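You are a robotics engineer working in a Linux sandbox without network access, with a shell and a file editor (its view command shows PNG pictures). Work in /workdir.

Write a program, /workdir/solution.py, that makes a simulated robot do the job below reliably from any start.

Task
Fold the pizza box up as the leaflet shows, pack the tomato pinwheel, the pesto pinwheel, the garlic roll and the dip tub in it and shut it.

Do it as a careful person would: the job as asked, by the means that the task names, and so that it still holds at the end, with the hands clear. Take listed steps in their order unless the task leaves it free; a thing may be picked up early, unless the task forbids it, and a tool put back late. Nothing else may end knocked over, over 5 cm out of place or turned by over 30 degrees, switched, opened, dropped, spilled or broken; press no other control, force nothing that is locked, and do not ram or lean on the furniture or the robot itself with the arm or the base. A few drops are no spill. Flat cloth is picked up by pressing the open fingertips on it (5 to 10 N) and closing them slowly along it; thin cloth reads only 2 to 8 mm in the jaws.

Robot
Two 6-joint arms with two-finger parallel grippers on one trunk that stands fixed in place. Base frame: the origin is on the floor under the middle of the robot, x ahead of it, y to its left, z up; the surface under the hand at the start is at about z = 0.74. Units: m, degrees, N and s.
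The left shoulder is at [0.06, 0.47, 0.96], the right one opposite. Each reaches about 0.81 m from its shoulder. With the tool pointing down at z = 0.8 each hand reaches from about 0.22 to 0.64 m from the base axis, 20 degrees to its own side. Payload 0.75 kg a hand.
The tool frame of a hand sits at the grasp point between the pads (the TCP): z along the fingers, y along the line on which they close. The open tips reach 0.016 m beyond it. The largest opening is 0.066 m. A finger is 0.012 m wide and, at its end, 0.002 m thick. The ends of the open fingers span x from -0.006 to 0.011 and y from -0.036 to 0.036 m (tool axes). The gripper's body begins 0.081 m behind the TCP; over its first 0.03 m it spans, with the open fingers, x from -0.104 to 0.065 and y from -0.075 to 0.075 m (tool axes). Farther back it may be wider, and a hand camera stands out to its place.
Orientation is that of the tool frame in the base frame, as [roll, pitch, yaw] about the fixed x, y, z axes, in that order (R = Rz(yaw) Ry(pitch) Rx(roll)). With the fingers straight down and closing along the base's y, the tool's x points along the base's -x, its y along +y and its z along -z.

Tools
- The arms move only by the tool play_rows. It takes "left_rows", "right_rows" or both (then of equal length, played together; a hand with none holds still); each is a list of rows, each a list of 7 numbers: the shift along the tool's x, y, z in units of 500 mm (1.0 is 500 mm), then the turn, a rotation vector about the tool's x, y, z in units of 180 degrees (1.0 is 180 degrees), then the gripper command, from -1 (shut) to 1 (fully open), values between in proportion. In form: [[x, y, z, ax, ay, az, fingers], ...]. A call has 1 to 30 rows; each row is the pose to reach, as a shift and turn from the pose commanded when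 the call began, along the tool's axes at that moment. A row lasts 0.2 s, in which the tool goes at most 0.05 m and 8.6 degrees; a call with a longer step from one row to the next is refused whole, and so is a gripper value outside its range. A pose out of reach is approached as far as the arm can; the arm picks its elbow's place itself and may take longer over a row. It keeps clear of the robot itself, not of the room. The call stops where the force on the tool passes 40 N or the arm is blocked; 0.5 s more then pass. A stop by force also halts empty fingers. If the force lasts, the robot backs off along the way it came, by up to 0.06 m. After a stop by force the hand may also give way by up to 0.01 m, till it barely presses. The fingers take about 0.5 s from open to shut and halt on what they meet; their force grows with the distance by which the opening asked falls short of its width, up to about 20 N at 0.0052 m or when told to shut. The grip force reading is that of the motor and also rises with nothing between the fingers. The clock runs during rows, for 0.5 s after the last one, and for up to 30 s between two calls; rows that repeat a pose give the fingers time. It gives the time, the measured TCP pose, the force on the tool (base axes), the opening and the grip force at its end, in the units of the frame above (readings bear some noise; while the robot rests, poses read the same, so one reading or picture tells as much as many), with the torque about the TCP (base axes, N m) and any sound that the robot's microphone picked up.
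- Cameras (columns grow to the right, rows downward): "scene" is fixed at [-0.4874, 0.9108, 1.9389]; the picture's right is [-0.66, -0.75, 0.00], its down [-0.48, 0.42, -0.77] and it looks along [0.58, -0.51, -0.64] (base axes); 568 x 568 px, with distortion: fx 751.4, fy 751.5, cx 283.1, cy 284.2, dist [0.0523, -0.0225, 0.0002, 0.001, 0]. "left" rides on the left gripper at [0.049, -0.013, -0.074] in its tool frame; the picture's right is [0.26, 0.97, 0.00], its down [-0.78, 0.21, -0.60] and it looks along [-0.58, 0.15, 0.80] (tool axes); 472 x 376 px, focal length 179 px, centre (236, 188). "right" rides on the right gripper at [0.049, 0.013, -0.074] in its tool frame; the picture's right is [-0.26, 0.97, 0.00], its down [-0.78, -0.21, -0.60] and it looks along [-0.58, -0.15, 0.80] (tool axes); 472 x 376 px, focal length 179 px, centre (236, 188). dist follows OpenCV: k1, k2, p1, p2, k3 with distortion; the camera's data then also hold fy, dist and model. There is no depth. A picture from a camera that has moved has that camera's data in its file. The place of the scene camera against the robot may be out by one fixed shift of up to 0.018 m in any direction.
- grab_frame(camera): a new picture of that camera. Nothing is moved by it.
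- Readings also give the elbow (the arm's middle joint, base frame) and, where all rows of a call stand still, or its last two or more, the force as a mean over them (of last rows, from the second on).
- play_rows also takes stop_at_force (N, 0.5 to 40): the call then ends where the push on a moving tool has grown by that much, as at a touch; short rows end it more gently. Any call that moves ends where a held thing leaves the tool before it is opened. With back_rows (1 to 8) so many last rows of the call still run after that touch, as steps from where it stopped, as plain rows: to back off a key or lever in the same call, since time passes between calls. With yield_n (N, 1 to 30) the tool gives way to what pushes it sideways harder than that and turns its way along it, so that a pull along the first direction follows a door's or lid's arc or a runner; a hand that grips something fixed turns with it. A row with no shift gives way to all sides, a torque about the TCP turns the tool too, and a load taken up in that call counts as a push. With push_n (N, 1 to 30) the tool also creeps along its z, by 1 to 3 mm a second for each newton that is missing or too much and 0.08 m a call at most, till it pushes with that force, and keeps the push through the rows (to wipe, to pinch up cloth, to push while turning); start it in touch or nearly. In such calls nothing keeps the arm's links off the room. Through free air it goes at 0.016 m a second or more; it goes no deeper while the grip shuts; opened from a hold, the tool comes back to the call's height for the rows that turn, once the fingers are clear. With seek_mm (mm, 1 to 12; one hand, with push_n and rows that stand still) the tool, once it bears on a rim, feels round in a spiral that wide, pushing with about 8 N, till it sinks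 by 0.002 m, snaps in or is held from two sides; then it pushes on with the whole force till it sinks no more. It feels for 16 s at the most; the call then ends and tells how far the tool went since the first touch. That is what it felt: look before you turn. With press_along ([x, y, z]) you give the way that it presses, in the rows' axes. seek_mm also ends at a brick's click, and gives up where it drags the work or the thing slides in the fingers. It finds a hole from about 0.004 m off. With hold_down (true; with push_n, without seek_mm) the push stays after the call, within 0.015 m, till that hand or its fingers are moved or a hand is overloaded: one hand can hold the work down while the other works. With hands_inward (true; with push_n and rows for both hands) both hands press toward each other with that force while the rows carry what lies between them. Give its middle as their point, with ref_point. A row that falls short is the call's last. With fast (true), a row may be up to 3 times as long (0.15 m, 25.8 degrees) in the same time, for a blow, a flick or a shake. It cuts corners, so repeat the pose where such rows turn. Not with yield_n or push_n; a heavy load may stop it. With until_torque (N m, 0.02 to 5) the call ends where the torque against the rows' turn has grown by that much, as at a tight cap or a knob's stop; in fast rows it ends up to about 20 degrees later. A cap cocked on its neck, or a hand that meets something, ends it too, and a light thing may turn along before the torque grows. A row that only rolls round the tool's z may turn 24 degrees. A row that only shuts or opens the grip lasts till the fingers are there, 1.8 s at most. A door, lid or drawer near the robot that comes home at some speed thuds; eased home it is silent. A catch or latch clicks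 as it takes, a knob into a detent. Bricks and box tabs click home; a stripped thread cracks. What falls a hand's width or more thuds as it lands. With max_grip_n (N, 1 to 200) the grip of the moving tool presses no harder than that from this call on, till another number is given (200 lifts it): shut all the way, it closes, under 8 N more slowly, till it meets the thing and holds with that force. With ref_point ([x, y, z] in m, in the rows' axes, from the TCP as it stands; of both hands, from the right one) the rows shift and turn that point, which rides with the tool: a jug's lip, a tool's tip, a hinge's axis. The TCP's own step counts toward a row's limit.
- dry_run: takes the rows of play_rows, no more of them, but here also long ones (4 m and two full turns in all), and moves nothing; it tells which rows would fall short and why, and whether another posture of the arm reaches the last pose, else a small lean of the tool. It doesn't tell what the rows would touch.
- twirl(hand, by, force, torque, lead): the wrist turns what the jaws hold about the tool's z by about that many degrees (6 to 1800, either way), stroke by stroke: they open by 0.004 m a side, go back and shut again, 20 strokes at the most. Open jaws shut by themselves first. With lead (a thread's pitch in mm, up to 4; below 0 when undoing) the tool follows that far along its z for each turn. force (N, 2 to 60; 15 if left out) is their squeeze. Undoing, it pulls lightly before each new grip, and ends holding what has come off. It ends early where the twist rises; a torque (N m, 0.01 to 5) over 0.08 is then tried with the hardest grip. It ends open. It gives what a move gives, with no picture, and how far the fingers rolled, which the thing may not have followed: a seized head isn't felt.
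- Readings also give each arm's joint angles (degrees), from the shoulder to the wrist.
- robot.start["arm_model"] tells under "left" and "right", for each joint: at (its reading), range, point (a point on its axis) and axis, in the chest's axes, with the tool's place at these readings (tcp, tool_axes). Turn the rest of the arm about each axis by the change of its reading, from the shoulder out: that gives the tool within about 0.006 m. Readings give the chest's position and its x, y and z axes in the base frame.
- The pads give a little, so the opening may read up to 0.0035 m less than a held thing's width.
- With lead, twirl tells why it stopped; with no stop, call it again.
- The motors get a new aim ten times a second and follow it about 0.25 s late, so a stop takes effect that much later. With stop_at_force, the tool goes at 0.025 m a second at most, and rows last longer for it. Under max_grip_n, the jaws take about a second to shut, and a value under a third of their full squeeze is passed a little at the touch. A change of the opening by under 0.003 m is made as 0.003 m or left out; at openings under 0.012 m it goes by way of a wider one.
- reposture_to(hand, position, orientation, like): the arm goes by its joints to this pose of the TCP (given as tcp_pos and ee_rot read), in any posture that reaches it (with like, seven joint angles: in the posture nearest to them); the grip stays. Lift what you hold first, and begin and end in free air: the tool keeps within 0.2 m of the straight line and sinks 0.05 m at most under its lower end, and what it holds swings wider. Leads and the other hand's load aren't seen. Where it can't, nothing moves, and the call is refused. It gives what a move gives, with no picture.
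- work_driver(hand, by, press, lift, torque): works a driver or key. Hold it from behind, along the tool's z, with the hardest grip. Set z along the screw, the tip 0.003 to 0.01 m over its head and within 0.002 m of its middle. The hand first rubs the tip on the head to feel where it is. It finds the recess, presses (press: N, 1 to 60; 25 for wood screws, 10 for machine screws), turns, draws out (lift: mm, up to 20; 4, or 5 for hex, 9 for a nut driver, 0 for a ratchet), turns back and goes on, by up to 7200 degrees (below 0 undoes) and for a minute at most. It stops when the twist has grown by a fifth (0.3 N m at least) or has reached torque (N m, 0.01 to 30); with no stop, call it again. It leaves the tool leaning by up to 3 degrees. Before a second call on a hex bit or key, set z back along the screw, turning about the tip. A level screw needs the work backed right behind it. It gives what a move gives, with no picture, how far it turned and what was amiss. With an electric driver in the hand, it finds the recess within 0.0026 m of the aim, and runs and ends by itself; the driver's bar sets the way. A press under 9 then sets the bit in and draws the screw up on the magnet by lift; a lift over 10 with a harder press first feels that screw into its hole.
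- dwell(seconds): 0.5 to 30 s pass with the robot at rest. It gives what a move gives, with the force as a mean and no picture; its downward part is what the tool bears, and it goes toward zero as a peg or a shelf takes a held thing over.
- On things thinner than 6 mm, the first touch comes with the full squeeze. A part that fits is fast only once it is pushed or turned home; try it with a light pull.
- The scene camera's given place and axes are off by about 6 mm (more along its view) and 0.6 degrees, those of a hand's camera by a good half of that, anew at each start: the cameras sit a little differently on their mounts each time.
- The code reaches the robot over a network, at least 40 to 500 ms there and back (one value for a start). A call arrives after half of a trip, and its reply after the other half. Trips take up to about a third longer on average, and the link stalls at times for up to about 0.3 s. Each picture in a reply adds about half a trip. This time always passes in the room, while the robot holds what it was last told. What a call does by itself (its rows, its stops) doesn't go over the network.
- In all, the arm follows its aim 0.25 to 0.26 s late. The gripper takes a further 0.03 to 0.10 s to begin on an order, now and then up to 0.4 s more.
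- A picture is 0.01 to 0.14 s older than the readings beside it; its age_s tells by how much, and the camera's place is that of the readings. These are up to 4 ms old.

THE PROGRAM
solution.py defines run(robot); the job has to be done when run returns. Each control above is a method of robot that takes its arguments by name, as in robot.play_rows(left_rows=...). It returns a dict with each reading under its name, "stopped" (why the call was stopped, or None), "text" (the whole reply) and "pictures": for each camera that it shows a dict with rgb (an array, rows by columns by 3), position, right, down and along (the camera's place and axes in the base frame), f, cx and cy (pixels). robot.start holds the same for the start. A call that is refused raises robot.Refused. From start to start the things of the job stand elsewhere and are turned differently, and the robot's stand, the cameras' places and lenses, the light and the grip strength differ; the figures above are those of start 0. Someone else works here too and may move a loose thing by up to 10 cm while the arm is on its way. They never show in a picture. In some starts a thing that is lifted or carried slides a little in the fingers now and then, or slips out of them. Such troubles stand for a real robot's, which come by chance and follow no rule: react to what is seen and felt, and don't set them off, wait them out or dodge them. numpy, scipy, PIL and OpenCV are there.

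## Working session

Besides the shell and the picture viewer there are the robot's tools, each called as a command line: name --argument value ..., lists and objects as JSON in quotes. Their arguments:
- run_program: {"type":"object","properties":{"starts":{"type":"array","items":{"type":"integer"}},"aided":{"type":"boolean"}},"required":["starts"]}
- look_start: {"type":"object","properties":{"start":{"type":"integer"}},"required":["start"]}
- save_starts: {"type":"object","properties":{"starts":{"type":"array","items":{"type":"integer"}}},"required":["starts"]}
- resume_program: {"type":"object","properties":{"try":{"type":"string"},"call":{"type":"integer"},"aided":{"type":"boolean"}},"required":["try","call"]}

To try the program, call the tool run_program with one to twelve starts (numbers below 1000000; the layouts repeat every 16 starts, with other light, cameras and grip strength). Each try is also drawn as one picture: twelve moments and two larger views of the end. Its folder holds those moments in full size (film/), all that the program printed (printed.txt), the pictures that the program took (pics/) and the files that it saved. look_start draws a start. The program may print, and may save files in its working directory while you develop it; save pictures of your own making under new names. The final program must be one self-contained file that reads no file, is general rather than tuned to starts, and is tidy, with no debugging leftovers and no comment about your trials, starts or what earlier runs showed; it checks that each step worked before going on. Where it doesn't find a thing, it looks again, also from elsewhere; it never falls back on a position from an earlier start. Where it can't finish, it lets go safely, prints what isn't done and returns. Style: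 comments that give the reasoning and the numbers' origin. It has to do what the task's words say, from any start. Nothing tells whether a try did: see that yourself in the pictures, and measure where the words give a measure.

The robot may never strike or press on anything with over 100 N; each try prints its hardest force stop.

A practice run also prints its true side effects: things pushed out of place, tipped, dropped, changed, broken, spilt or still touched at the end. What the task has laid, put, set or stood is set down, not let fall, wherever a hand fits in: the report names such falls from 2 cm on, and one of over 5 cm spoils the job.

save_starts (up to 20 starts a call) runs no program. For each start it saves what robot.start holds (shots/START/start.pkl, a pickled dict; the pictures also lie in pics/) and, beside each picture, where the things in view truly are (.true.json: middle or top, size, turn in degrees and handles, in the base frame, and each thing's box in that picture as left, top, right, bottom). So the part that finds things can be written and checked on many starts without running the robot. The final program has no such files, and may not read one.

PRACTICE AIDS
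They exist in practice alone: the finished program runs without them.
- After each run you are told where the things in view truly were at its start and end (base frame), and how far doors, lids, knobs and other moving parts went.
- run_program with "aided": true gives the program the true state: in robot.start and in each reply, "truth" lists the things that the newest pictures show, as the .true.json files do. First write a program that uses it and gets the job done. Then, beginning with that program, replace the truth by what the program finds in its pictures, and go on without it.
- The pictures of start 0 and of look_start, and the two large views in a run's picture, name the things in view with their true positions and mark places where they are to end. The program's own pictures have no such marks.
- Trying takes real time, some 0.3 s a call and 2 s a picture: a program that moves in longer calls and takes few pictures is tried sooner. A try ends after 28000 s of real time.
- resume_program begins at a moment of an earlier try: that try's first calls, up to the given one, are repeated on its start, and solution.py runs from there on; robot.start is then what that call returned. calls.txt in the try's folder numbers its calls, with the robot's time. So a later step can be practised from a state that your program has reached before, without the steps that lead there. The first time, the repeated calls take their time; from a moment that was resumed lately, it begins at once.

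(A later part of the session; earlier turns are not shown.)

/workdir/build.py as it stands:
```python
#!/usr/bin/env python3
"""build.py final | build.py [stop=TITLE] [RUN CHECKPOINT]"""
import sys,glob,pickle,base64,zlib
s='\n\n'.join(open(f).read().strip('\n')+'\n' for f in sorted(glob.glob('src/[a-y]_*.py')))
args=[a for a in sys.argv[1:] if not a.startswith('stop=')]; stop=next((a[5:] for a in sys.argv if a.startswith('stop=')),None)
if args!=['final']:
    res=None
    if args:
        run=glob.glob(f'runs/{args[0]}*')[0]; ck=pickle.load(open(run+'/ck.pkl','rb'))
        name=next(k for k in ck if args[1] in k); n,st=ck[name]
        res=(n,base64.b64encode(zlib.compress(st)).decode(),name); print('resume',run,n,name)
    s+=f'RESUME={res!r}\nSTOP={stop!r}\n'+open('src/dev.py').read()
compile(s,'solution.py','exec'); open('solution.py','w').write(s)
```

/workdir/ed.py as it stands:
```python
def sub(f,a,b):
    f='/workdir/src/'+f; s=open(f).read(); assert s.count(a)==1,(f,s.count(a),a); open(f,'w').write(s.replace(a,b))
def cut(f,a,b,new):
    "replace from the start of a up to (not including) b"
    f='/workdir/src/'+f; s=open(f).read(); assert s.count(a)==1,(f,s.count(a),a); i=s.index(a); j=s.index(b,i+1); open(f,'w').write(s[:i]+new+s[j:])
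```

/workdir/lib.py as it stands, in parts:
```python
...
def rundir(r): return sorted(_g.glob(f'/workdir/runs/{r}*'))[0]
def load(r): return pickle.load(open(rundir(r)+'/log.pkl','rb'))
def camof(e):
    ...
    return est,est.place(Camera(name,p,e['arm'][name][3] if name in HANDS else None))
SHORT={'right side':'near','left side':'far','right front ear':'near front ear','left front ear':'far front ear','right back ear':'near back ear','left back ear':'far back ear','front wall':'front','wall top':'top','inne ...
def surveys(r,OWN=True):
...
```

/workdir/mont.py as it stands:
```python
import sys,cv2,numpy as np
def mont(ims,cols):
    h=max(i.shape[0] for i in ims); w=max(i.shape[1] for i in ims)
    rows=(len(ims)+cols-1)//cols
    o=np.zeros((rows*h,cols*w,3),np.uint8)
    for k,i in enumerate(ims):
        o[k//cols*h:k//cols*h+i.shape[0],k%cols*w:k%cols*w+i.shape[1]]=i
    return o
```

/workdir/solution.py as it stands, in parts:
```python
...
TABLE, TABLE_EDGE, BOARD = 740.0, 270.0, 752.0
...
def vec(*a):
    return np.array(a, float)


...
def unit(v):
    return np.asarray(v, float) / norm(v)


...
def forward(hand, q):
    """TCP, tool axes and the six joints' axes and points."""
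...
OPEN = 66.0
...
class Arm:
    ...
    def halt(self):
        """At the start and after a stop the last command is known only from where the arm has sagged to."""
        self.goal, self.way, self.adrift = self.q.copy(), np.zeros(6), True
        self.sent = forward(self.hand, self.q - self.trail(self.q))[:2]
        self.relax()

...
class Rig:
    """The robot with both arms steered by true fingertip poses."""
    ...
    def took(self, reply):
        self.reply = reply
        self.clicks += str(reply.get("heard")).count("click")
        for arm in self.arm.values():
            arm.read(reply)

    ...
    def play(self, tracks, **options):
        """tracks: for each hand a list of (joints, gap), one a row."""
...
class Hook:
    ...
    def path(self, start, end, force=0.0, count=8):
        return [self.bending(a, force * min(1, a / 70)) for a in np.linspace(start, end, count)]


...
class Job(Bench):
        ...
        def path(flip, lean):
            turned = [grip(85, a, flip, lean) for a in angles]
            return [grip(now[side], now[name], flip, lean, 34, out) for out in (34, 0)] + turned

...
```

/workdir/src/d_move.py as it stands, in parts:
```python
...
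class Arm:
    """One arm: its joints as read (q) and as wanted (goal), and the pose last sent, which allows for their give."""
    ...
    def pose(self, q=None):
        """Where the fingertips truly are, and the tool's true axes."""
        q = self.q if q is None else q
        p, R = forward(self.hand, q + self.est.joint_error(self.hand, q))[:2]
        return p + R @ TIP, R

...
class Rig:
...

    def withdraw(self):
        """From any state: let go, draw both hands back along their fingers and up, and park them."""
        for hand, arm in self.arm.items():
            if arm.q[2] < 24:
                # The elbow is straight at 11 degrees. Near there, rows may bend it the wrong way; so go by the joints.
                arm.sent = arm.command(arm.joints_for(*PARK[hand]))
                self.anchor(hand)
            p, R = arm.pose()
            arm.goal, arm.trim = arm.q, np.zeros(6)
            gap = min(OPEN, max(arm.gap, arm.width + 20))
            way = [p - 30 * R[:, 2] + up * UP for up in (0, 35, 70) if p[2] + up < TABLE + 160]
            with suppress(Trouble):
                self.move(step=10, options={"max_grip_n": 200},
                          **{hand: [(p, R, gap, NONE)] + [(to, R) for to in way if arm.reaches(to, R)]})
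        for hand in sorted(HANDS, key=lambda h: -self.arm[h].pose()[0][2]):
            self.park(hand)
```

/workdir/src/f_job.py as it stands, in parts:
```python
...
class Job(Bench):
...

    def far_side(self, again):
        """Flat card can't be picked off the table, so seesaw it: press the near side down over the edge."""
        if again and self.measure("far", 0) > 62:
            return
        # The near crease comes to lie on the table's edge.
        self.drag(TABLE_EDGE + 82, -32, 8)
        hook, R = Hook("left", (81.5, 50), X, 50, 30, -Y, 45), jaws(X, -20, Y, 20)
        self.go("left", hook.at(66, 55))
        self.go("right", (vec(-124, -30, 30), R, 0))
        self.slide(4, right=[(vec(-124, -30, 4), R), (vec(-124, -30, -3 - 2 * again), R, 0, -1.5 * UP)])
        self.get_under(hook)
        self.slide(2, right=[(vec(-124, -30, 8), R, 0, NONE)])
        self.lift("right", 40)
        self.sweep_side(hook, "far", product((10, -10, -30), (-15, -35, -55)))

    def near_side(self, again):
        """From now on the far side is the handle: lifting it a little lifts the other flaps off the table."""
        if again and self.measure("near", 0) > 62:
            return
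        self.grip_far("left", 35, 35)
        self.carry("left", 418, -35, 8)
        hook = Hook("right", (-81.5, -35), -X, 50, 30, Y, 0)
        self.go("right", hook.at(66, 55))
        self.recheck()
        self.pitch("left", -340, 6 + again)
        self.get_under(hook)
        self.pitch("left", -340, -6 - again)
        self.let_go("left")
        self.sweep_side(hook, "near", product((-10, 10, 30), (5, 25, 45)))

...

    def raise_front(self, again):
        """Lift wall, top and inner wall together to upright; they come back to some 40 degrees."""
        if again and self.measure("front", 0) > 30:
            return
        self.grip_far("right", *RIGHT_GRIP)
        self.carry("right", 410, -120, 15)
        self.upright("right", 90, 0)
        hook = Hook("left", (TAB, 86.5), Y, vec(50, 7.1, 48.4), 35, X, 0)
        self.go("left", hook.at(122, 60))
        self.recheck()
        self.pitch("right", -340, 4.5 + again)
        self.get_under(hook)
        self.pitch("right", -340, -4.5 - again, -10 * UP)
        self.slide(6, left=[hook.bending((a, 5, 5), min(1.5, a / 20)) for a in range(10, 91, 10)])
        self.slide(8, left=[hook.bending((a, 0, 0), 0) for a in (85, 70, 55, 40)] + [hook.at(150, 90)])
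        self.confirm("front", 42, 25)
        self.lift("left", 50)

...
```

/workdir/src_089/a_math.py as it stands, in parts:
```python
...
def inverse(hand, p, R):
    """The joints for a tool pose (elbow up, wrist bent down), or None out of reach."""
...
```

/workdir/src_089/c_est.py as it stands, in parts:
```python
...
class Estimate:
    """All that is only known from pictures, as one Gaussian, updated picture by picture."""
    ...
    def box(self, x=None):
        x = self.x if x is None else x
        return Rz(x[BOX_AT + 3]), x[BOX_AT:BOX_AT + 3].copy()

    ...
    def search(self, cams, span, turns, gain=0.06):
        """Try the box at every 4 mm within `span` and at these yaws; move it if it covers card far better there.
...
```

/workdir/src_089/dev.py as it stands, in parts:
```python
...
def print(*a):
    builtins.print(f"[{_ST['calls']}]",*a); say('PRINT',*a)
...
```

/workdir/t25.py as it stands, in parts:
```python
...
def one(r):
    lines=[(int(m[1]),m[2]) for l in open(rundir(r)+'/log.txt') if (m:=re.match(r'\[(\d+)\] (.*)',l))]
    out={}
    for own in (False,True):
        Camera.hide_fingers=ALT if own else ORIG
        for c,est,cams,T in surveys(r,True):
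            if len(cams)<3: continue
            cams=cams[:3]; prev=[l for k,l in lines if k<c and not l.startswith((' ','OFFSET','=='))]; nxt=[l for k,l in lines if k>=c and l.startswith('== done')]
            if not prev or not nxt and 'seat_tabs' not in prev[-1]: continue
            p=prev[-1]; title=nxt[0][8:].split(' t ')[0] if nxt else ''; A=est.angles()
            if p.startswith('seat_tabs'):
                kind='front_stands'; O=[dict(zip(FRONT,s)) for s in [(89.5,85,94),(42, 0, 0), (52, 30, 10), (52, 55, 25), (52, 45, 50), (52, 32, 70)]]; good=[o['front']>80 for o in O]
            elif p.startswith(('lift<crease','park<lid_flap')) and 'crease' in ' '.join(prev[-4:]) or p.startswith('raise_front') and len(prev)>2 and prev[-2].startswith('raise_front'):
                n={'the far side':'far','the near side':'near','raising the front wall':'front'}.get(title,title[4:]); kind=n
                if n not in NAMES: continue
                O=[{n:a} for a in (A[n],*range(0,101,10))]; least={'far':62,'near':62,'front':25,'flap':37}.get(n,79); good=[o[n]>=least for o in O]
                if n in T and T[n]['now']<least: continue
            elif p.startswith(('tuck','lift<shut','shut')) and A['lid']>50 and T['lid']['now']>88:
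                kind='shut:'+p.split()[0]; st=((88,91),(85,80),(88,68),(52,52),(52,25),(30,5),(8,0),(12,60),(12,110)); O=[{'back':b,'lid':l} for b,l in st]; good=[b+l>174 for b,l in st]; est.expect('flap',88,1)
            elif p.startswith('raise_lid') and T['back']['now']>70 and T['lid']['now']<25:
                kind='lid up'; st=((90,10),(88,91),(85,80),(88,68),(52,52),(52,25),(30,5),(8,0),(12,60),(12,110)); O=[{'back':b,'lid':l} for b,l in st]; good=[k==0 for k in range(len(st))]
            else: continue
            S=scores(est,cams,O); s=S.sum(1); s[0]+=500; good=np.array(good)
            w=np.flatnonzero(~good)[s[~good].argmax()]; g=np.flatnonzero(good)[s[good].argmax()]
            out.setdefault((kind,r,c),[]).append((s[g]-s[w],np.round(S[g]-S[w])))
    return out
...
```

resume_program --try "runs/081_start1103" --call 4 --aided true

```text
start 1103: the program ran to its end; ended at 10 s after 3 calls; force stops 0; side effects: none; picture: runs/092_start1103/film.png
truly, at the start (base frame, m): pizza box middle [0.462, -0.059, 0.741], turned 172.0 degrees; tomato pinwheel middle [0.397, 0.281, 0.764], turned -74.0 degrees; pizza box inside top [0.461, -0.06, 0.743], turned 172.0 degrees; pesto pinwheel middle [0.471, 0.328, 0.764], turned 56.0 degrees; garlic roll middle [0.513, 0.251, 0.767], turned -104.0 degrees; dip tub middle [0.585, 0.299, 0.767], turned -104.0 degrees; serving board middle [0.49, 0.29, 0.746], turned -104.0 degrees; pizza box right side middle [0.356, -0.044, 0.741], turned to 0.0 degrees (shut 90.0, open 0.0); pizza box right front ear middle [0.371, 0.067, 0.741], turned to -0.0 degrees (shut 90.0, open 0.0); pizza box right back ear middle [0.341, -0.155, 0.741], turned to 0.0 degrees (shut 90.0, open 0.0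); pizza box front wall middle [0.476, 0.052, 0.741], turned to -0.0 degrees (shut 90.0, open 0.0); pizza box wall top middle [0.48, 0.08, 0.741], turned to -0.0 degrees (shut 90.0, open 0.0); pizza box inner wall middle [0.484, 0.108, 0.741], turned to 0.0 degrees (shut 90.0, open 0.0); pizza box back wall middle [0.447, -0.169, 0.741], turned to -0.0 degrees (shut 90.0, open 0.0); pizza box right lid wing middle [0.337, -0.265, 0.741], turned to 0.0 degrees (shut 90.0, open 0.0); pizza box left side middle [0.567, -0.073, 0.741], turned to 0.0 degrees (shut 90.0, open 0.0)
truly, at the end (base frame, m): pizza box middle [0.462, -0.059, 0.741], turned 172.0 degrees; tomato pinwheel middle [0.397, 0.281, 0.764], turned -74.0 degrees; pizza box inside top [0.461, -0.06, 0.743], turned 172.0 degrees; pesto pinwheel middle [0.471, 0.328, 0.764], turned 56.0 degrees; garlic roll middle [0.513, 0.251, 0.767], turned -104.0 degrees; dip tub middle [0.585, 0.299, 0.767], turned -104.0 degrees; pizza box right front ear middle [0.371, 0.067, 0.741], turned to -0.0 degrees (shut 90.0, open 0.0); pizza box right side middle [0.356, -0.044, 0.741], turned to 0.0 degrees (shut 90.0, open 0.0); pizza box front wall middle [0.476, 0.052, 0.741], turned to -0.0 degrees (shut 90.0, open 0.0); pizza box wall top middle [0.48, 0.08, 0.741], turned to -0.0 degrees (shut 90.0, open 0.0); pizza box inner wall middle [0.484, 0.108, 0.741], turned to 0.0 degrees (shut 90.0, open 0.0); pizza box right back ear middle [0.341, -0.155, 0.741], turned to 0.0 degrees (shut 90.0, open 0.0); pizza box back wall middle [0.447, -0.169, 0.741], turned to -0.0 degrees (shut 90.0, open 0.0); pizza box left front ear middle [0.582, 0.039, 0.741], turned to -0.0 degrees (shut 90.0, open 0.0); pizza box left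 side middle [0.567, -0.073, 0.741], turned to 0.0 degrees (shut 90.0, open 0.0); serving board middle [0.49, 0.29, 0.746], turned -104.0 degrees
truly, parts that move: pizza box right side turns from 90 (shut) to 0 (open) degrees: 0 at the start, 0 to 0 on the way, 0 at the end; pizza box right front ear turns from 90 (shut) to 0 (open) degrees: -0 at the start, -0 to -0 on the way, -0 at the end; pizza box right back ear turns from 90 (shut) to 0 (open) degrees: 0 at the start, 0 to 0 on the way, 0 at the end; pizza box front wall turns from 90 (shut) to 0 (open) degrees: -0 at the start, -0 to -0 on the way, -0 at the end; pizza box wall top turns from 90 (shut) to 0 (open) degrees: -0 at the start, -0 to -0 on the way, -0 at the end; pizza box inner wall turns from 90 (shut) to 0 (open) degrees: 0 at the start, 0 to 0 on the way, 0 at the end; pizza box back wall turns from 90 (shut) to 0 (open) degrees: -0 at the start, -0 to -0 on the way, -0 at the end; pizza box right lid wing turns from 90 (shut) to 0 (open) degrees: 0 at the start, 0 to 0 on the way, 0 at the end
start [63.9, 53.9, 0.0, 1.2, 0.0, 126.7, 63.9] [0.2875, -0.0054, 1.0607]
escape 8 0 [63.9, 67.9, 0.0, 1.9, 0.0, 112.7, 63.9] [0.3124, 0.0448, 0.921]
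escape 8 0 [64.0, 68.4, 0.0, 32.2, 0.0, 83.0, 63.8] [0.3163, 0.054, 0.7605]
```

```bash
cd /workdir && python3 build.py final && cat >> solution.py <<'E'

def run(robot):
    np.set_printoptions(precision=1, suppress=True, linewidth=220)
    rig=Rig(robot); arm=rig.arm['right']
    def J(tag): print(tag, rig.reply['right_joint angles'], rig.reply['right_tcp_pos'])
    def by_joints(q1,q2,n,rest=0):
        a=np.delete(rig.reply['right_joint angles'],2)*1.0
        arm.goal=a
        b=a.copy(); b[1],b[2]=q1,q2; b[4]=a[4]-(b[1]+b[2]-a[1]-a[2])
        try: rig.play({'right':[(a+(b-a)*k/n,OPEN) for k in range(1,n+1)]+[(b,OPEN)]*rest})
        except Trouble as e: print(e)
    J('start')
    by_joints(rig.reply['right_joint angles'][1],11.3,3,4); J('straight')
    if rig.reply['right_joint angles'][3]<10:
        a=np.delete(rig.reply['right_joint angles'],2)*1.0
        p,R,_,at=forward('right',a); d=R.T@unit(at[3]-at[1])
        for k in (5,10):
            rig.took(robot.play_rows(right_rows=[[*(d*k/500),0,0,0,1]]*4)); J(f'beyond {k}')
        arm.halt()
    by_joints(rig.reply['right_joint angles'][1],30,6); J(f'escape')
E
```

```text
(no output)
```

resume_program --try "runs/081_start1103" --call 4

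```text
start 1103: the program ran to its end; ended at 11 s after 6 calls; force stops 0; side effects: none; picture: runs/093_start1103/film.png
truly, at the start (base frame, m): pizza box middle [0.462, -0.059, 0.741], turned 172.0 degrees; tomato pinwheel middle [0.397, 0.281, 0.764], turned -74.0 degrees; pizza box inside top [0.461, -0.06, 0.743], turned 172.0 degrees; pesto pinwheel middle [0.471, 0.328, 0.764], turned 56.0 degrees; garlic roll middle [0.513, 0.251, 0.767], turned -104.0 degrees; dip tub middle [0.585, 0.299, 0.767], turned -104.0 degrees; serving board middle [0.49, 0.29, 0.746], turned -104.0 degrees; pizza box right side middle [0.356, -0.044, 0.741], turned to 0.0 degrees (shut 90.0, open 0.0); pizza box right front ear middle [0.371, 0.067, 0.741], turned to -0.0 degrees (shut 90.0, open 0.0); pizza box right back ear middle [0.341, -0.155, 0.741], turned to 0.0 degrees (shut 90.0, open 0.0); pizza box front wall middle [0.476, 0.052, 0.741], turned to -0.0 degrees (shut 90.0, open 0.0); pizza box wall top middle [0.48, 0.08, 0.741], turned to -0.0 degrees (shut 90.0, open 0.0); pizza box inner wall middle [0.484, 0.108, 0.741], turned to 0.0 degrees (shut 90.0, open 0.0); pizza box back wall middle [0.447, -0.169, 0.741], turned to -0.0 degrees (shut 90.0, open 0.0); pizza box right lid wing middle [0.337, -0.265, 0.741], turned to 0.0 degrees (shut 90.0, open 0.0); pizza box left side middle [0.567, -0.073, 0.741], turned to 0.0 degrees (shut 90.0, open 0.0)
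truly, at the end (base frame, m): pizza box middle [0.462, -0.059, 0.741], turned 172.0 degrees; tomato pinwheel middle [0.397, 0.281, 0.764], turned -74.0 degrees; pizza box inside top [0.461, -0.06, 0.743], turned 172.0 degrees; pesto pinwheel middle [0.471, 0.328, 0.764], turned 56.0 degrees; garlic roll middle [0.513, 0.251, 0.767], turned -104.0 degrees; dip tub middle [0.585, 0.299, 0.767], turned -104.0 degrees; pizza box right front ear middle [0.371, 0.067, 0.741], turned to -0.0 degrees (shut 90.0, open 0.0); pizza box right side middle [0.356, -0.044, 0.741], turned to 0.0 degrees (shut 90.0, open 0.0); pizza box front wall middle [0.476, 0.052, 0.741], turned to -0.0 degrees (shut 90.0, open 0.0); pizza box wall top middle [0.48, 0.08, 0.741], turned to -0.0 degrees (shut 90.0, open 0.0); pizza box inner wall middle [0.484, 0.108, 0.741], turned to 0.0 degrees (shut 90.0, open 0.0); pizza box right back ear middle [0.341, -0.155, 0.741], turned to 0.0 degrees (shut 90.0, open 0.0); pizza box back wall middle [0.447, -0.169, 0.741], turned to -0.0 degrees (shut 90.0, open 0.0); pizza box left front ear middle [0.582, 0.039, 0.741], turned to -0.0 degrees (shut 90.0, open 0.0); serving board middle [0.49, 0.29, 0.746], turned -104.0 degrees; pizza box left side middle [0.567, -0.073, 0.741], turned to 0.0 degrees (shut 90.0, open 0.0)
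truly, parts that move: pizza box right side turns from 90 (shut) to 0 (open) degrees: 0 at the start, 0 to 0 on the way, 0 at the end; pizza box right front ear turns from 90 (shut) to 0 (open) degrees: -0 at the start, -0 to -0 on the way, -0 at the end; pizza box right back ear turns from 90 (shut) to 0 (open) degrees: 0 at the start, 0 to 0 on the way, 0 at the end; pizza box front wall turns from 90 (shut) to 0 (open) degrees: -0 at the start, -0 to -0 on the way, -0 at the end; pizza box wall top turns from 90 (shut) to 0 (open) degrees: -0 at the start, -0 to -0 on the way, -0 at the end; pizza box inner wall turns from 90 (shut) to 0 (open) degrees: 0 at the start, 0 to 0 on the way, 0 at the end; pizza box back wall turns from 90 (shut) to 0 (open) degrees: -0 at the start, -0 to -0 on the way, -0 at the end; pizza box right lid wing turns from 90 (shut) to 0 (open) degrees: 0 at the start, 0 to 0 on the way, 0 at the end
start [63.9, 53.9, 0.0, 1.2, 0.0, 126.7, 63.9] [0.2875, -0.0054, 1.0607]
straight [63.9, 55.2, 0.0, 6.2, 0.0, 119.0, 63.9] [0.2985, 0.0172, 1.0258]
beyond 5 [63.9, 55.3, 0.0, 6.2, 0.0, 119.0, 63.9] [0.2986, 0.0172, 1.0255]
beyond 10 [63.9, 55.3, 0.0, 6.2, 0.0, 119.0, 63.9] [0.2986, 0.0172, 1.0253]
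escape [63.9, 68.3, 0.0, 1.8, 0.0, 110.8, 63.9] [0.3149, 0.0506, 0.9176]
```

```bash
cd /workdir && cat > /tmp/e1.py <<'E'
import sys; sys.path.insert(0,'/workdir')
from ed import *
cut('d_move.py','''            if arm.q[2] < 24:''','''            p, R = arm.pose()
            arm.goal, arm.trim''','''            self.bend_elbow(hand)
''')
sub('d_move.py','''    def withdraw(self):''','''    def bend_elbow(self, hand):
        """An elbow that is straight, at 11 degrees, bends the right way only if the hand goes down as it comes in."""
        arm = self.arm[hand]
        for _ in range(4):
            if arm.q[2] < 24 and arm.pose()[0][2] > TABLE + 160:
                bent = arm.q + (30 - arm.q[2]) * vec(0, 0, 1, 0, -1, 0)
                self.play({hand: [(q, arm.gap) for q in np.linspace(arm.q, bent, 7)]})

    def withdraw(self):''')
E
python3 /tmp/e1.py; python3 build.py final; cat >> solution.py <<'E'

def run(robot):
    rig=Rig(robot)
    t=rig.took
    def took(r): t(r); print(r['right_joint angles'],r['right_tcp_pos'])
    rig.took=took
    rig.withdraw()
E
```

```text
(no output)
```

resume_program --try "runs/081_start1103" --call 4

```text
start 1103: the program crashed; ended at 8 s after 4 calls; force stops 0; side effects: none; picture: runs/094_start1103/film.png
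truly, at the start (base frame, m): pizza box middle [0.462, -0.059, 0.741], turned 172.0 degrees; tomato pinwheel middle [0.397, 0.281, 0.764], turned -74.0 degrees; pizza box inside top [0.461, -0.06, 0.743], turned 172.0 degrees; pesto pinwheel middle [0.471, 0.328, 0.764], turned 56.0 degrees; garlic roll middle [0.513, 0.251, 0.767], turned -104.0 degrees; dip tub middle [0.585, 0.299, 0.767], turned -104.0 degrees; serving board middle [0.49, 0.29, 0.746], turned -104.0 degrees; pizza box right side middle [0.356, -0.044, 0.741], turned to 0.0 degrees (shut 90.0, open 0.0); pizza box right front ear middle [0.371, 0.067, 0.741], turned to -0.0 degrees (shut 90.0, open 0.0); pizza box right back ear middle [0.341, -0.155, 0.741], turned to 0.0 degrees (shut 90.0, open 0.0); pizza box front wall middle [0.476, 0.052, 0.741], turned to -0.0 degrees (shut 90.0, open 0.0); pizza box wall top middle [0.48, 0.08, 0.741], turned to -0.0 degrees (shut 90.0, open 0.0); pizza box inner wall middle [0.484, 0.108, 0.741], turned to 0.0 degrees (shut 90.0, open 0.0); pizza box back wall middle [0.447, -0.169, 0.741], turned to -0.0 degrees (shut 90.0, open 0.0); pizza box right lid wing middle [0.337, -0.265, 0.741], turned to 0.0 degrees (shut 90.0, open 0.0); pizza box left side middle [0.567, -0.073, 0.741], turned to 0.0 degrees (shut 90.0, open 0.0)
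truly, at the end (base frame, m): pizza box middle [0.462, -0.059, 0.741], turned 172.0 degrees; tomato pinwheel middle [0.397, 0.281, 0.764], turned -74.0 degrees; pizza box inside top [0.461, -0.06, 0.743], turned 172.0 degrees; pesto pinwheel middle [0.471, 0.328, 0.764], turned 56.0 degrees; garlic roll middle [0.513, 0.251, 0.767], turned -104.0 degrees; dip tub middle [0.585, 0.299, 0.767], turned -104.0 degrees; pizza box right side middle [0.356, -0.044, 0.741], turned to 0.0 degrees (shut 90.0, open 0.0); serving board middle [0.49, 0.29, 0.746], turned -104.0 degrees; pizza box right front ear middle [0.371, 0.067, 0.741], turned to -0.0 degrees (shut 90.0, open 0.0); pizza box right back ear middle [0.341, -0.155, 0.741], turned to 0.0 degrees (shut 90.0, open 0.0); pizza box front wall middle [0.476, 0.052, 0.741], turned to -0.0 degrees (shut 90.0, open 0.0); pizza box wall top middle [0.48, 0.08, 0.741], turned to -0.0 degrees (shut 90.0, open 0.0); pizza box inner wall middle [0.484, 0.108, 0.741], turned to 0.0 degrees (shut 90.0, open 0.0); pizza box back wall middle [0.447, -0.169, 0.741], turned to -0.0 degrees (shut 90.0, open 0.0); pizza box right lid wing middle [0.337, -0.265, 0.741], turned to 0.0 degrees (shut 90.0, open 0.0); pizza box left side middle [0.567, -0.073, 0.741], turned to 0.0 degrees (shut 90.0, open 0.0)
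truly, parts that move: pizza box right side turns from 90 (shut) to 0 (open) degrees: 0 at the start, 0 to 0 on the way, 0 at the end; pizza box right front ear turns from 90 (shut) to 0 (open) degrees: -0 at the start, -0 to -0 on the way, -0 at the end; pizza box right back ear turns from 90 (shut) to 0 (open) degrees: 0 at the start, 0 to 0 on the way, 0 at the end; pizza box front wall turns from 90 (shut) to 0 (open) degrees: -0 at the start, -0 to -0 on the way, -0 at the end; pizza box wall top turns from 90 (shut) to 0 (open) degrees: -0 at the start, -0 to -0 on the way, -0 at the end; pizza box inner wall turns from 90 (shut) to 0 (open) degrees: 0 at the start, 0 to 0 on the way, 0 at the end; pizza box back wall turns from 90 (shut) to 0 (open) degrees: -0 at the start, -0 to -0 on the way, -0 at the end; pizza box right lid wing turns from 90 (shut) to 0 (open) degrees: 0 at the start, 0 to 0 on the way, 0 at the end
[63.9, 53.9, 0.0, 1.2, 0.0, 126.7, 63.9] [0.2875, -0.0054, 1.0605]
[63.9, 53.9, 0.0, 1.3, 0.0, 126.7, 63.9] [0.2874, -0.0054, 1.0603]
[63.9, 53.9, 0.0, 1.3, 0.0, 126.7, 63.9] [0.2875, -0.0054, 1.0602]
[63.9, 54.8, 0.0, 2.0, 0.3, 125.9, 63.9] [0.2883, -0.0019, 1.0494]
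Traceback (most recent call last):
  File "solution.py", line 1820, in run
    rig.withdraw()
    ~~~~~~~~~~~~^^
  File "solution.py", line 913, in withdraw
    self.bend_elbow(hand)
    ~~~~~~~~~~~~~~~^^^^^^
  File "solution.py", line 908, in bend_elbow
    self.play({hand: [(q, arm.gap) for q in np.linspace(arm.q, bent, 7)]})
    ~~~~~~~~~^^^^^^^^^^^^^^^^^^^^^^^^^^^^^^^^^^^^^^^^^^^^^^^^^^^^^^^^^^^^^
  File "solution.py", line 798, in play
    self.check()
    ~~~~~~~~~~^^
  File "solution.py", line 763, in check
    raise Trouble(why)
<run_path>.Trouble: right hand out of reach, approached as far as the arm can
```

run_program --starts '[1103]' --aided true

```text
start 1103: the program ran to its end; ended at 16 s after 8 calls; force stops 0; side effects: none; picture: runs/095_start1103/film.png
truly, at the start (base frame, m): pizza box middle [0.462, -0.059, 0.741], turned 172.0 degrees; tomato pinwheel middle [0.397, 0.281, 0.764], turned -74.0 degrees; pizza box inside top [0.461, -0.06, 0.743], turned 172.0 degrees; pesto pinwheel middle [0.471, 0.328, 0.764], turned 56.0 degrees; garlic roll middle [0.513, 0.251, 0.767], turned -104.0 degrees; dip tub middle [0.585, 0.299, 0.767], turned -104.0 degrees; serving board middle [0.49, 0.29, 0.746], turned -104.0 degrees; pizza box right side middle [0.356, -0.044, 0.741], turned to 0.0 degrees (shut 90.0, open 0.0); pizza box right front ear middle [0.371, 0.067, 0.741], turned to -0.0 degrees (shut 90.0, open 0.0); pizza box right back ear middle [0.341, -0.155, 0.741], turned to 0.0 degrees (shut 90.0, open 0.0); pizza box front wall middle [0.476, 0.052, 0.741], turned to -0.0 degrees (shut 90.0, open 0.0); pizza box wall top middle [0.48, 0.08, 0.741], turned to -0.0 degrees (shut 90.0, open 0.0); pizza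 box inner wall middle [0.484, 0.108, 0.741], turned to 0.0 degrees (shut 90.0, open 0.0); pizza box back wall middle [0.447, -0.169, 0.741], turned to -0.0 degrees (shut 90.0, open 0.0); pizza box right lid wing middle [0.337, -0.265, 0.741], turned to 0.0 degrees (shut 90.0, open 0.0); pizza box left side middle [0.567, -0.073, 0.741], turned to 0.0 degrees (shut 90.0, open 0.0)
truly, at the end (base frame, m): pizza box middle [0.462, -0.059, 0.741], turned 172.0 degrees; tomato pinwheel middle [0.397, 0.281, 0.764], turned -74.0 degrees; pizza box inside top [0.461, -0.06, 0.743], turned 172.0 degrees; pesto pinwheel middle [0.471, 0.328, 0.764], turned 56.0 degrees; garlic roll middle [0.513, 0.251, 0.767], turned -104.0 degrees; dip tub middle [0.585, 0.299, 0.767], turned -104.0 degrees; pizza box lid flap middle [0.419, -0.376, 0.741], turned to 0.0 degrees (shut 90.0, open 0.0); pizza box right lid wing middle [0.337, -0.265, 0.741], turned to 0.0 degrees (shut 90.0, open 0.0); pizza box lid middle [0.433, -0.275, 0.741], turned to 0.0 degrees (shut 90.0, open 0.0); serving board middle [0.49, 0.29, 0.746], turned -104.0 degrees; pizza box right back ear middle [0.341, -0.155, 0.741], turned to 0.0 degrees (shut 90.0, open 0.0); pizza box left lid wing middle [0.528, -0.291, 0.741], turned to 0.0 degrees (shut 90.0, open 0.0); pizza box back wall middle [0.447, -0.169, 0.741], turned to -0.0 degrees (shut 90.0, open 0.0); pizza box left back ear middle [0.552, -0.183, 0.741], turned to 0.0 degrees (shut 90.0, open 0.0); pizza box right front ear middle [0.371, 0.067, 0.741], turned to -0.0 degrees (shut 90.0, open 0.0); pizza box inner wall middle [0.484, 0.108, 0.741], turned to 0.0 degrees (shut 90.0, open 0.0)
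truly, parts that move: pizza box right side turns from 90 (shut) to 0 (open) degrees: 0 at the start, 0 to 0 on the way, 0 at the end; pizza box right front ear turns from 90 (shut) to 0 (open) degrees: -0 at the start, -0 to -0 on the way, -0 at the end; pizza box right back ear turns from 90 (shut) to 0 (open) degrees: 0 at the start, 0 to 0 on the way, 0 at the end; pizza box front wall turns from 90 (shut) to 0 (open) degrees: -0 at the start, -0 to -0 on the way, -0 at the end; pizza box wall top turns from 90 (shut) to 0 (open) degrees: -0 at the start, -0 to -0 on the way, -0 at the end; pizza box inner wall turns from 90 (shut) to 0 (open) degrees: 0 at the start, 0 to 0 on the way, 0 at the end; pizza box back wall turns from 90 (shut) to 0 (open) degrees: -0 at the start, -0 to -0 on the way, -0 at the end; pizza box right lid wing turns from 90 (shut) to 0 (open) degrees: 0 at the start, 0 to 0 on the way, 0 at the end
[63.9, 50.4, 0.0, 10.7, 0.0, 120.8, 63.9] [0.291, 0.0016, 1.0509]
[63.9, 50.4, 0.0, 10.7, 0.0, 120.8, 63.9] [0.291, 0.0016, 1.0508]
[63.9, 50.1, 0.0, 11.3, 0.0, 120.5, 63.9] [0.291, 0.0015, 1.0508]
[64.0, 51.4, 0.0, 29.9, -0.1, 101.5, 63.8] [0.3053, 0.0312, 0.9463]
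[64.0, 51.4, 0.0, 30.6, -0.1, 100.9, 63.8] [0.3057, 0.0316, 0.9427]
[64.0, 51.5, 0.0, 30.7, -0.1, 100.8, 63.8] [0.3058, 0.0316, 0.9414]
[8.6, -22.4, 0.0, 135.0, 16.1, 52.6, -36.8] [0.3219, -0.3862, 0.9576]
[2.7, -30.3, 0.0, 145.6, 17.9, 48.1, -47.6] [0.2886, -0.4131, 0.9354]
```

```bash
cd /workdir && cat > /tmp/e1.py <<'E'
import sys; sys.path.insert(0,'/workdir')
from ed import *
cut('d_move.py','''    def bend_elbow(self, hand):''','''    def withdraw(self):''','''    def bend_elbow(self, hand):
        """An elbow that is straight, at 11 degrees, bends the right way only if the hand goes down as it comes in.

        If it is past straight, the hand goes on down till the shoulder's limit forces the elbow over."""
        arm = self.arm[hand]
        for shoulder in (arm.q[1], 62):
            if arm.q[2] < 24 and arm.pose()[0][2] > TABLE + 160:
                bent = vec(arm.q[0], shoulder, 30, 0, 150 - shoulder, arm.q[5])
                with suppress(Trouble):
                    self.play({hand: [(q, arm.gap) for q in np.linspace(arm.q, bent, 9)]})

''')
E
python3 /tmp/e1.py; python3 build.py final; cat >> solution.py <<'E'

def run(robot):
    rig=Rig(robot)
    t=rig.took
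    def took(r): t(r); print(r['right_joint angles'],r['right_tcp_pos'],r['stopped'])
    rig.took=took
    rig.withdraw()
E
```

```text
(no output)
```

resume_program --try "runs/081_start1103" --call 4

```text
start 1103: the program crashed; ended at 17 s after 10 calls; force stops 0; side effects: none; picture: runs/096_start1103/film.png
truly, at the start (base frame, m): pizza box middle [0.462, -0.059, 0.741], turned 172.0 degrees; tomato pinwheel middle [0.397, 0.281, 0.764], turned -74.0 degrees; pizza box inside top [0.461, -0.06, 0.743], turned 172.0 degrees; pesto pinwheel middle [0.471, 0.328, 0.764], turned 56.0 degrees; garlic roll middle [0.513, 0.251, 0.767], turned -104.0 degrees; dip tub middle [0.585, 0.299, 0.767], turned -104.0 degrees; serving board middle [0.49, 0.29, 0.746], turned -104.0 degrees; pizza box right side middle [0.356, -0.044, 0.741], turned to 0.0 degrees (shut 90.0, open 0.0); pizza box right front ear middle [0.371, 0.067, 0.741], turned to -0.0 degrees (shut 90.0, open 0.0); pizza box right back ear middle [0.341, -0.155, 0.741], turned to 0.0 degrees (shut 90.0, open 0.0); pizza box front wall middle [0.476, 0.052, 0.741], turned to -0.0 degrees (shut 90.0, open 0.0); pizza box wall top middle [0.48, 0.08, 0.741], turned to -0.0 degrees (shut 90.0, open 0.0); pizza box inner wall middle [0.484, 0.108, 0.741], turned to 0.0 degrees (shut 90.0, open 0.0); pizza box back wall middle [0.447, -0.169, 0.741], turned to -0.0 degrees (shut 90.0, open 0.0); pizza box right lid wing middle [0.337, -0.265, 0.741], turned to 0.0 degrees (shut 90.0, open 0.0); pizza box left side middle [0.567, -0.073, 0.741], turned to 0.0 degrees (shut 90.0, open 0.0)
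truly, at the end (base frame, m): pizza box middle [0.462, -0.059, 0.741], turned 172.0 degrees; tomato pinwheel middle [0.397, 0.281, 0.764], turned -74.0 degrees; pizza box inside top [0.461, -0.06, 0.743], turned 172.0 degrees; pesto pinwheel middle [0.471, 0.328, 0.764], turned 56.0 degrees; garlic roll middle [0.513, 0.251, 0.767], turned -104.0 degrees; dip tub middle [0.585, 0.299, 0.767], turned -104.0 degrees; pizza box right front ear middle [0.371, 0.067, 0.741], turned to -0.0 degrees (shut 90.0, open 0.0); pizza box right side middle [0.356, -0.044, 0.741], turned to 0.0 degrees (shut 90.0, open 0.0); pizza box front wall middle [0.476, 0.052, 0.741], turned to -0.0 degrees (shut 90.0, open 0.0); pizza box wall top middle [0.48, 0.08, 0.741], turned to -0.0 degrees (shut 90.0, open 0.0); pizza box inner wall middle [0.484, 0.108, 0.741], turned to 0.0 degrees (shut 90.0, open 0.0); pizza box right back ear middle [0.341, -0.155, 0.741], turned to 0.0 degrees (shut 90.0, open 0.0); serving board middle [0.49, 0.29, 0.746], turned -104.0 degrees; pizza box back wall middle [0.447, -0.169, 0.741], turned to -0.0 degrees (shut 90.0, open 0.0); pizza box left front ear middle [0.582, 0.039, 0.741], turned to -0.0 degrees (shut 90.0, open 0.0); pizza box left side middle [0.567, -0.073, 0.741], turned to 0.0 degrees (shut 90.0, open 0.0)
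truly, parts that move: pizza box right side turns from 90 (shut) to 0 (open) degrees: 0 at the start, 0 to 0 on the way, 0 at the end; pizza box right front ear turns from 90 (shut) to 0 (open) degrees: -0 at the start, -0 to -0 on the way, -0 at the end; pizza box right back ear turns from 90 (shut) to 0 (open) degrees: 0 at the start, 0 to 0 on the way, 0 at the end; pizza box front wall turns from 90 (shut) to 0 (open) degrees: -0 at the start, -0 to -0 on the way, -0 at the end; pizza box wall top turns from 90 (shut) to 0 (open) degrees: -0 at the start, -0 to -0 on the way, -0 at the end; pizza box inner wall turns from 90 (shut) to 0 (open) degrees: 0 at the start, 0 to 0 on the way, 0 at the end; pizza box back wall turns from 90 (shut) to 0 (open) degrees: -0 at the start, -0 to -0 on the way, -0 at the end; pizza box right lid wing turns from 90 (shut) to 0 (open) degrees: 0 at the start, 0 to 0 on the way, 0 at the end
[63.9, 53.9, 0.0, 1.2, 0.0, 126.7, 63.9] [0.2875, -0.0054, 1.0605] None
[63.9, 53.9, 0.0, 1.3, 0.0, 126.7, 63.9] [0.2874, -0.0054, 1.0603] None
[63.9, 53.9, 0.0, 1.3, 0.0, 126.7, 63.9] [0.2875, -0.0054, 1.0602] None
[63.9, 54.2, 0.0, 2.5, 0.3, 125.7, 64.0] [0.2881, -0.0022, 1.0528] None
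[63.9, 52.9, 0.0, 6.5, 0.3, 123.7, 63.9] [0.2892, -0.0004, 1.0469] None
[63.9, 63.8, 0.0, 3.1, 0.1, 114.9, 63.8] [0.3083, 0.0377, 0.9569] None
[63.9, 63.8, 0.0, 3.2, 0.1, 114.8, 63.8] [0.3085, 0.0379, 0.9564] None
[63.9, 63.9, 0.0, 3.3, 0.1, 114.8, 63.8] [0.3086, 0.0377, 0.9556] None
[63.9, 63.1, 0.0, 7.6, 0.1, 113.1, 63.8] [0.3081, 0.0368, 0.9424] None
[60.6, 62.1, 0.0, 4.3, 1.2, 114.8, 58.3] [0.333, 0.0234, 0.968] None
Traceback (most recent call last):
  File "solution.py", line 1823, in run
    rig.withdraw()
    ~~~~~~~~~~~~^^
  File "solution.py", line 925, in withdraw
    self.park(hand)
    ~~~~~~~~~^^^^^^
  File "solution.py", line 900, in park
    self.travel(hand, *PARK[hand], OPEN)
    ~~~~~~~~~~~^^^^^^^^^^^^^^^^^^^^^^^^^
  File "solution.py", line 875, in travel
    self.play({hand: [(q, gap) for q in track + track[-1:] * rest]})
    ~~~~~~~~~^^^^^^^^^^^^^^^^^^^^^^^^^^^^^^^^^^^^^^^^^^^^^^^^^^^^^^^
  File "solution.py", line 798, in play
    self.check()
    ~~~~~~~~~~^^
  File "solution.py", line 763, in check
    raise Trouble(why)
<run_path>.Trouble: right hand out of reach, approached as far as the arm can
```

```bash
cd /workdir && cat > /tmp/e1.py <<'E'
import sys; sys.path.insert(0,'/workdir')
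from ed import *
cut('d_move.py','''    def bend_elbow(self, hand):''','''    def withdraw(self):''','')
sub('d_move.py','''            self.bend_elbow(hand)
''','''            if arm.q[2] < 24 and arm.pose()[0][2] > TABLE + 200:
                # The elbow is straight at 11 degrees. From there it bends the right way only as the hand goes down.
                bent = arm.q + (30 - arm.q[2]) * vec(0, 0.15, 1, 0, -1.15, 0)
                self.play({hand: [(q, arm.gap) for q in np.linspace(arm.q, bent, 7)]})
''')
E
python3 /tmp/e1.py; cat > t30.py <<'E'
from lib import *
L=load('090_start2004')
for e in L:
    if 226<=e['call']<=250 and 'jpg' not in e:
        T={t['name']:t for t in e.get('truth',[])}
        est=Estimate(); est.x=e['x']; a=Arm.__new__(Arm); a.hand,a.est='right',est
        B,c=est.box()
        q=inverse('right',np.array(e['right_tcp_pos'])*1000,Rotation.from_euler('xyz',e['right_ee_rot'],degrees=True).as_matrix())
        print(e['call'],e['fn'],'tips',B.T@(a.pose(q)[0]-c),'goal',B.T@(a.pose(e['arm']['right'][0])[0]-c),e['right_force'],q,'|',e['left_force'])
print(L[226]['x'][:38])
E
python3 t30.py; ./lg.sh 090_start2004 240 262 170; python3 pv.py 090_start2004 228 229 230 232
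```

```text
226 play_rows tips [-124.6 -473.5  178.1] goal [-124.4 -472.2  179.1] [4.3, 0.0, -1.0] [  2.2 -30.7 146.5  17.2  49.4 -47.4] | [6.1, -6.5, -4.0]
227 play_rows tips [  -1.1 -330.3   83.9] goal [   0.  -329.5   83.9] [-5.8, -2.1, 2.6] [ 13.8  14.4 129.6  73.   29.8 -42.6] | [4.9, -5.9, -4.4]
231 play_rows tips [   3.  -329.4   83. ] goal [   3.  -329.5   83.6] [-4.2, -0.9, 2.8] [ 13.9  14.6 129.3  73.2  29.7 -42.8] | [5.2, -5.6, -5.4]
232 play_rows tips [   1.7 -309.7   22.4] goal [  -0.  -299.3   23.6] [-0.3, 4.1, 2.8] [ 18.1  25.8 128.5  97.5  25.5 -64.7] | [-2.7, 2.7, 0.5]
233 reposture_to tips [   2.  -311.4   22.5] goal [   1.7 -309.7   22.4] [2.2, 5.4, 0.1] [ 17.8  25.8 128.5  97.1  25.7 -64.3] | [-0.4, 0.9, -1.9]
234 play_rows tips [   1.8 -312.3   22.4] goal [   1.7 -309.7   22.4] [3.0, 3.6, -0.7] [ 17.7  25.7 128.6  97.3  25.7 -64.5] | [0.6, 0.0, -5.1]
235 reposture_to tips [   1.7 -312.3   22.5] goal [  -6.1 -328.6  116.3] [-1.9, -2.6, 1.2] [ 17.7  25.7 128.6  96.9  25.8 -64.4] | [0.2, 0.6, -5.6]
236 play_rows tips [  -5.4 -329.5  115.8] goal [  -6.1 -328.6  116.3] [-0.2, 0.8, -4.9] [ 15.3   7.7 130.1  61.8  30.  -27.4] | [1.9, -1.5, -4.5]
237 play_rows tips [  -4.5 -329.4  118.2] goal [  -6.1 -328.6  116.3] [1.7, 1.0, -3.5] [ 15.2   7.4 129.9  61.5  30.2 -27.3] | [6.6, -2.1, 0.6]
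238 play_rows tips [-117.8 -472.8  180.5] goal [-118.6 -473.1  180.3] [7.0, 1.5, -0.5] [  2.5 -30.5 145.9  17.3  49.7 -46.9] | [7.2, -0.7, -0.7]
239 play_rows tips [-119.7 -473.9  179.6] goal [-118.6 -473.1  180.3] [4.8, 0.6, -1.5] [  2.3 -30.8 146.2  17.2  49.9 -47.1] | [-5.8, 6.1, 1.7]
243 play_rows tips [-117.9 -477.9  179.2] goal [-116.  -476.8  180.1] [3.8, 0.5, -1.5] [  2.4 -30.9 146.3  17.   49.9 -46.8] | [-2.1, 1.0, 4.1]
244 play_rows tips [-125.7 -473.2  179.2] goal [-123.7 -472.1  180.1] [4.4, 1.1, -2.0] [  2.4 -30.9 146.3  17.   50.  -46.8] | [-4.7, 6.9, 1.7]
245 play_rows tips [  -1.4 -329.3   83.9] goal [   0.  -329.5   83.9] [-5.6, -3.1, 2.8] [ 14.   14.4 129.4  72.8  29.7 -42.5] | [-3.2, 5.6, 2.0]
249 play_rows tips [   0.1 -327.    83.2] goal [   0.1 -327.9   83.7] [-4.6, -2.1, 2.6] [ 14.1  14.7 129.1  72.9  29.6 -42.4] | [6.1, -6.8, -5.2]
250 play_rows tips [  -0.9 -299.8   24.4] goal [  -0.  -299.3   23.6] [-4.6, -2.4, 3.1] [ 18.9  26.1 127.4  96.5  26.1 -63.8] | [4.3, -5.8, -5.2]
[ -0.3   0.9  -0.3   2.7   0.9  -1.2  -0.   -0.   -5.7   0.9   2.4  -0.3  -0.1   0.3   0.7   0.   -0.3   0.4  -1.6   0.4  -0.    0.   -1.8  -1.    0.8  -0.4   0.2   0.1  -3.6  -4.1   6.6  -0.1  -0.2   0.5 438.   55.
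 739.7  -3. ]
[242]    survey est [435.3  58.7  -3.6] err [0.3 2.7 0.4] nbe=90/94
[243] pinch<grip_front l12 w=8.6 F=5 inner=91 
[244] carry<float_lid l2 w=8.6 F=9 pizza=[438,52,742,-4] 
[245] float_lid r16 w=65.9 F=7  
[248]    survey est [438.4  53.3  -3.2] err [0.4 2.3 0.8] nbe=90/94
[249] pitch<float_lid l4 w=8.6 F=11 pizza=[437,54,751,-4] 
[250] get_under<float_lid r12 w=65.9 F=6 top=89 
[251] pitch<float_lid l4 w=8.6 F=12 pizza=[437,55,741,-4] 
[252] float_lid r25 w=65.9 F=7 lid=14 
[253] float_lid r27 w=65.9 F=5 lid=-1 
[254] let_go<float_lid l10 w=26.6 F=5  
[257]    survey est [437.5  56.1  -3.5] err [0.5 3.1 0.5] back=11/0 nbe=90/94
[257] == done floating the lid t 616.1 front=89 top=88 inner=91 far=90 ffe=90 fbe=93 near=89 nfe=90 nbe=94
[258] lid_flap l22 w=65.9 F=13 back=11 
[261]    survey est [436.8  56.1  -3.6] err [-0.2  3.1  0.4] nbe=90/94
[262] get_under<lid_flap l12 w=65.9 F=13  
232 no picture
```

View /workdir/v/pv.png

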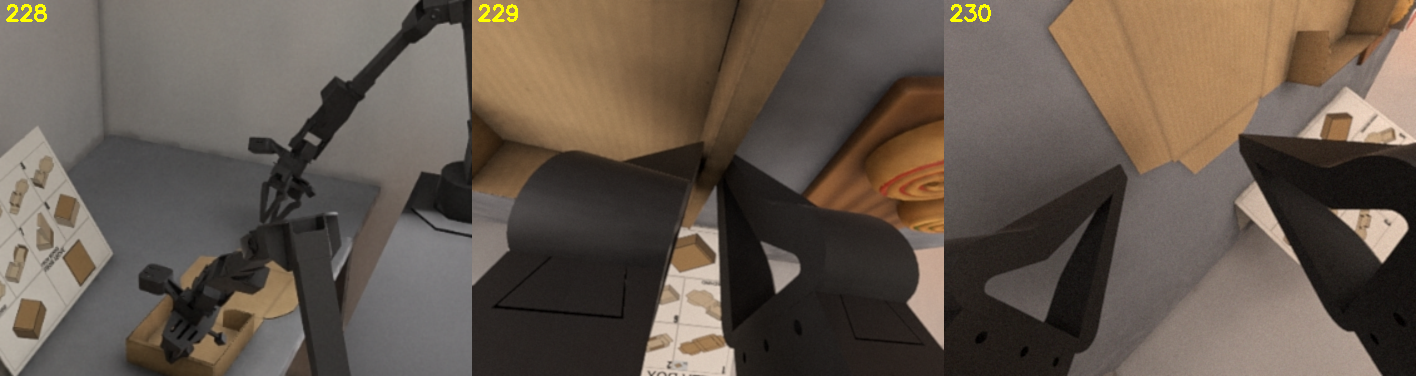

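```bash
cd /workdir && cat > t31.py <<'E'
from lib import *
import collections
D=collections.defaultdict(list)
for d in sorted(glob.glob('runs/090*')+glob.glob('runs/078*')+glob.glob('runs/06[3-7]*')):
    try: L=pickle.load(open(d+'/log.pkl','rb'))
    except Exception: continue
    lines=[l for l in open(d+'/log.txt') if 'get_under<' in l]
    k=0
    for l in lines:
        call=int(re.match(r'\[(\d+)\]',l)[1]); who=re.search(r'get_under<(\w+)',l)[1]
        hand='left' if re.search(r' l\d+ w',l) else 'right'
        es=[e for e in L if e['call']==call-1]
        e1=[e for e in L if e['call']==call]
        if not es or 'truth' not in es[0]: continue
        T={SHORT.get(t['name'].replace('pizza box ',''),t['name']):t for t in es[0]['truth']}
        if who=='lid_flap':
            g=e1[0]['arm'][hand][0]; est=Estimate(); est.x=e1[0]['x']; B,c=est.box(); p=B.T@(forward(hand,g)[0]-c)
            name='near wing' if hand=='left' else 'flap' if p[1]<-270 else 'far wing'
        else: name={'far_side':'far','near_side':'near','raise_front':'inner','float_lid':'flap'}[who]
        if name in T: D[who,name].append(T[name]['centre'][2]*1000-741.5)
for k,v in D.items(): print(k,len(v),np.percentile(v,[0,10,50,90,100]))
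E
python3 t31.py; grep -l "passed its limit" runs/0[6-9]*/log.txt | head -20;  grep -h "passed its limit" runs/0[6-9]*/log.txt | grep -v PRINT | cut -c1-60
```

```text
('far_side', 'far') 29 [30.5 34.9 42.5 52.1 57.5]
('near_side', 'near') 29 [19.5 19.5 21.5 22.5 25.5]
('raise_front', 'inner') 29 [31.5 31.5 33.5 34.7 39.5]
('float_lid', 'flap') 29 [31.5 33.5 35.5 38.5 39.5]
('lid_flap', 'near wing') 28 [20.5 21.5 22.5 23.5 25.5]
('lid_flap', 'far wing') 28 [14.5 15.5 16.5 17.5 20.5]
('lid_flap', 'flap') 28 [27.5 27.5 28.5 31.5 33.5]
runs/069_start1009/log.txt
runs/090_start2004/log.txt
[333] withdraw<withdraw l12 w=3.2 F=9  !! stopped in row 2 (
[232] get_under<float_lid r12 w=65.3 F=5  !! stopped in row 
```

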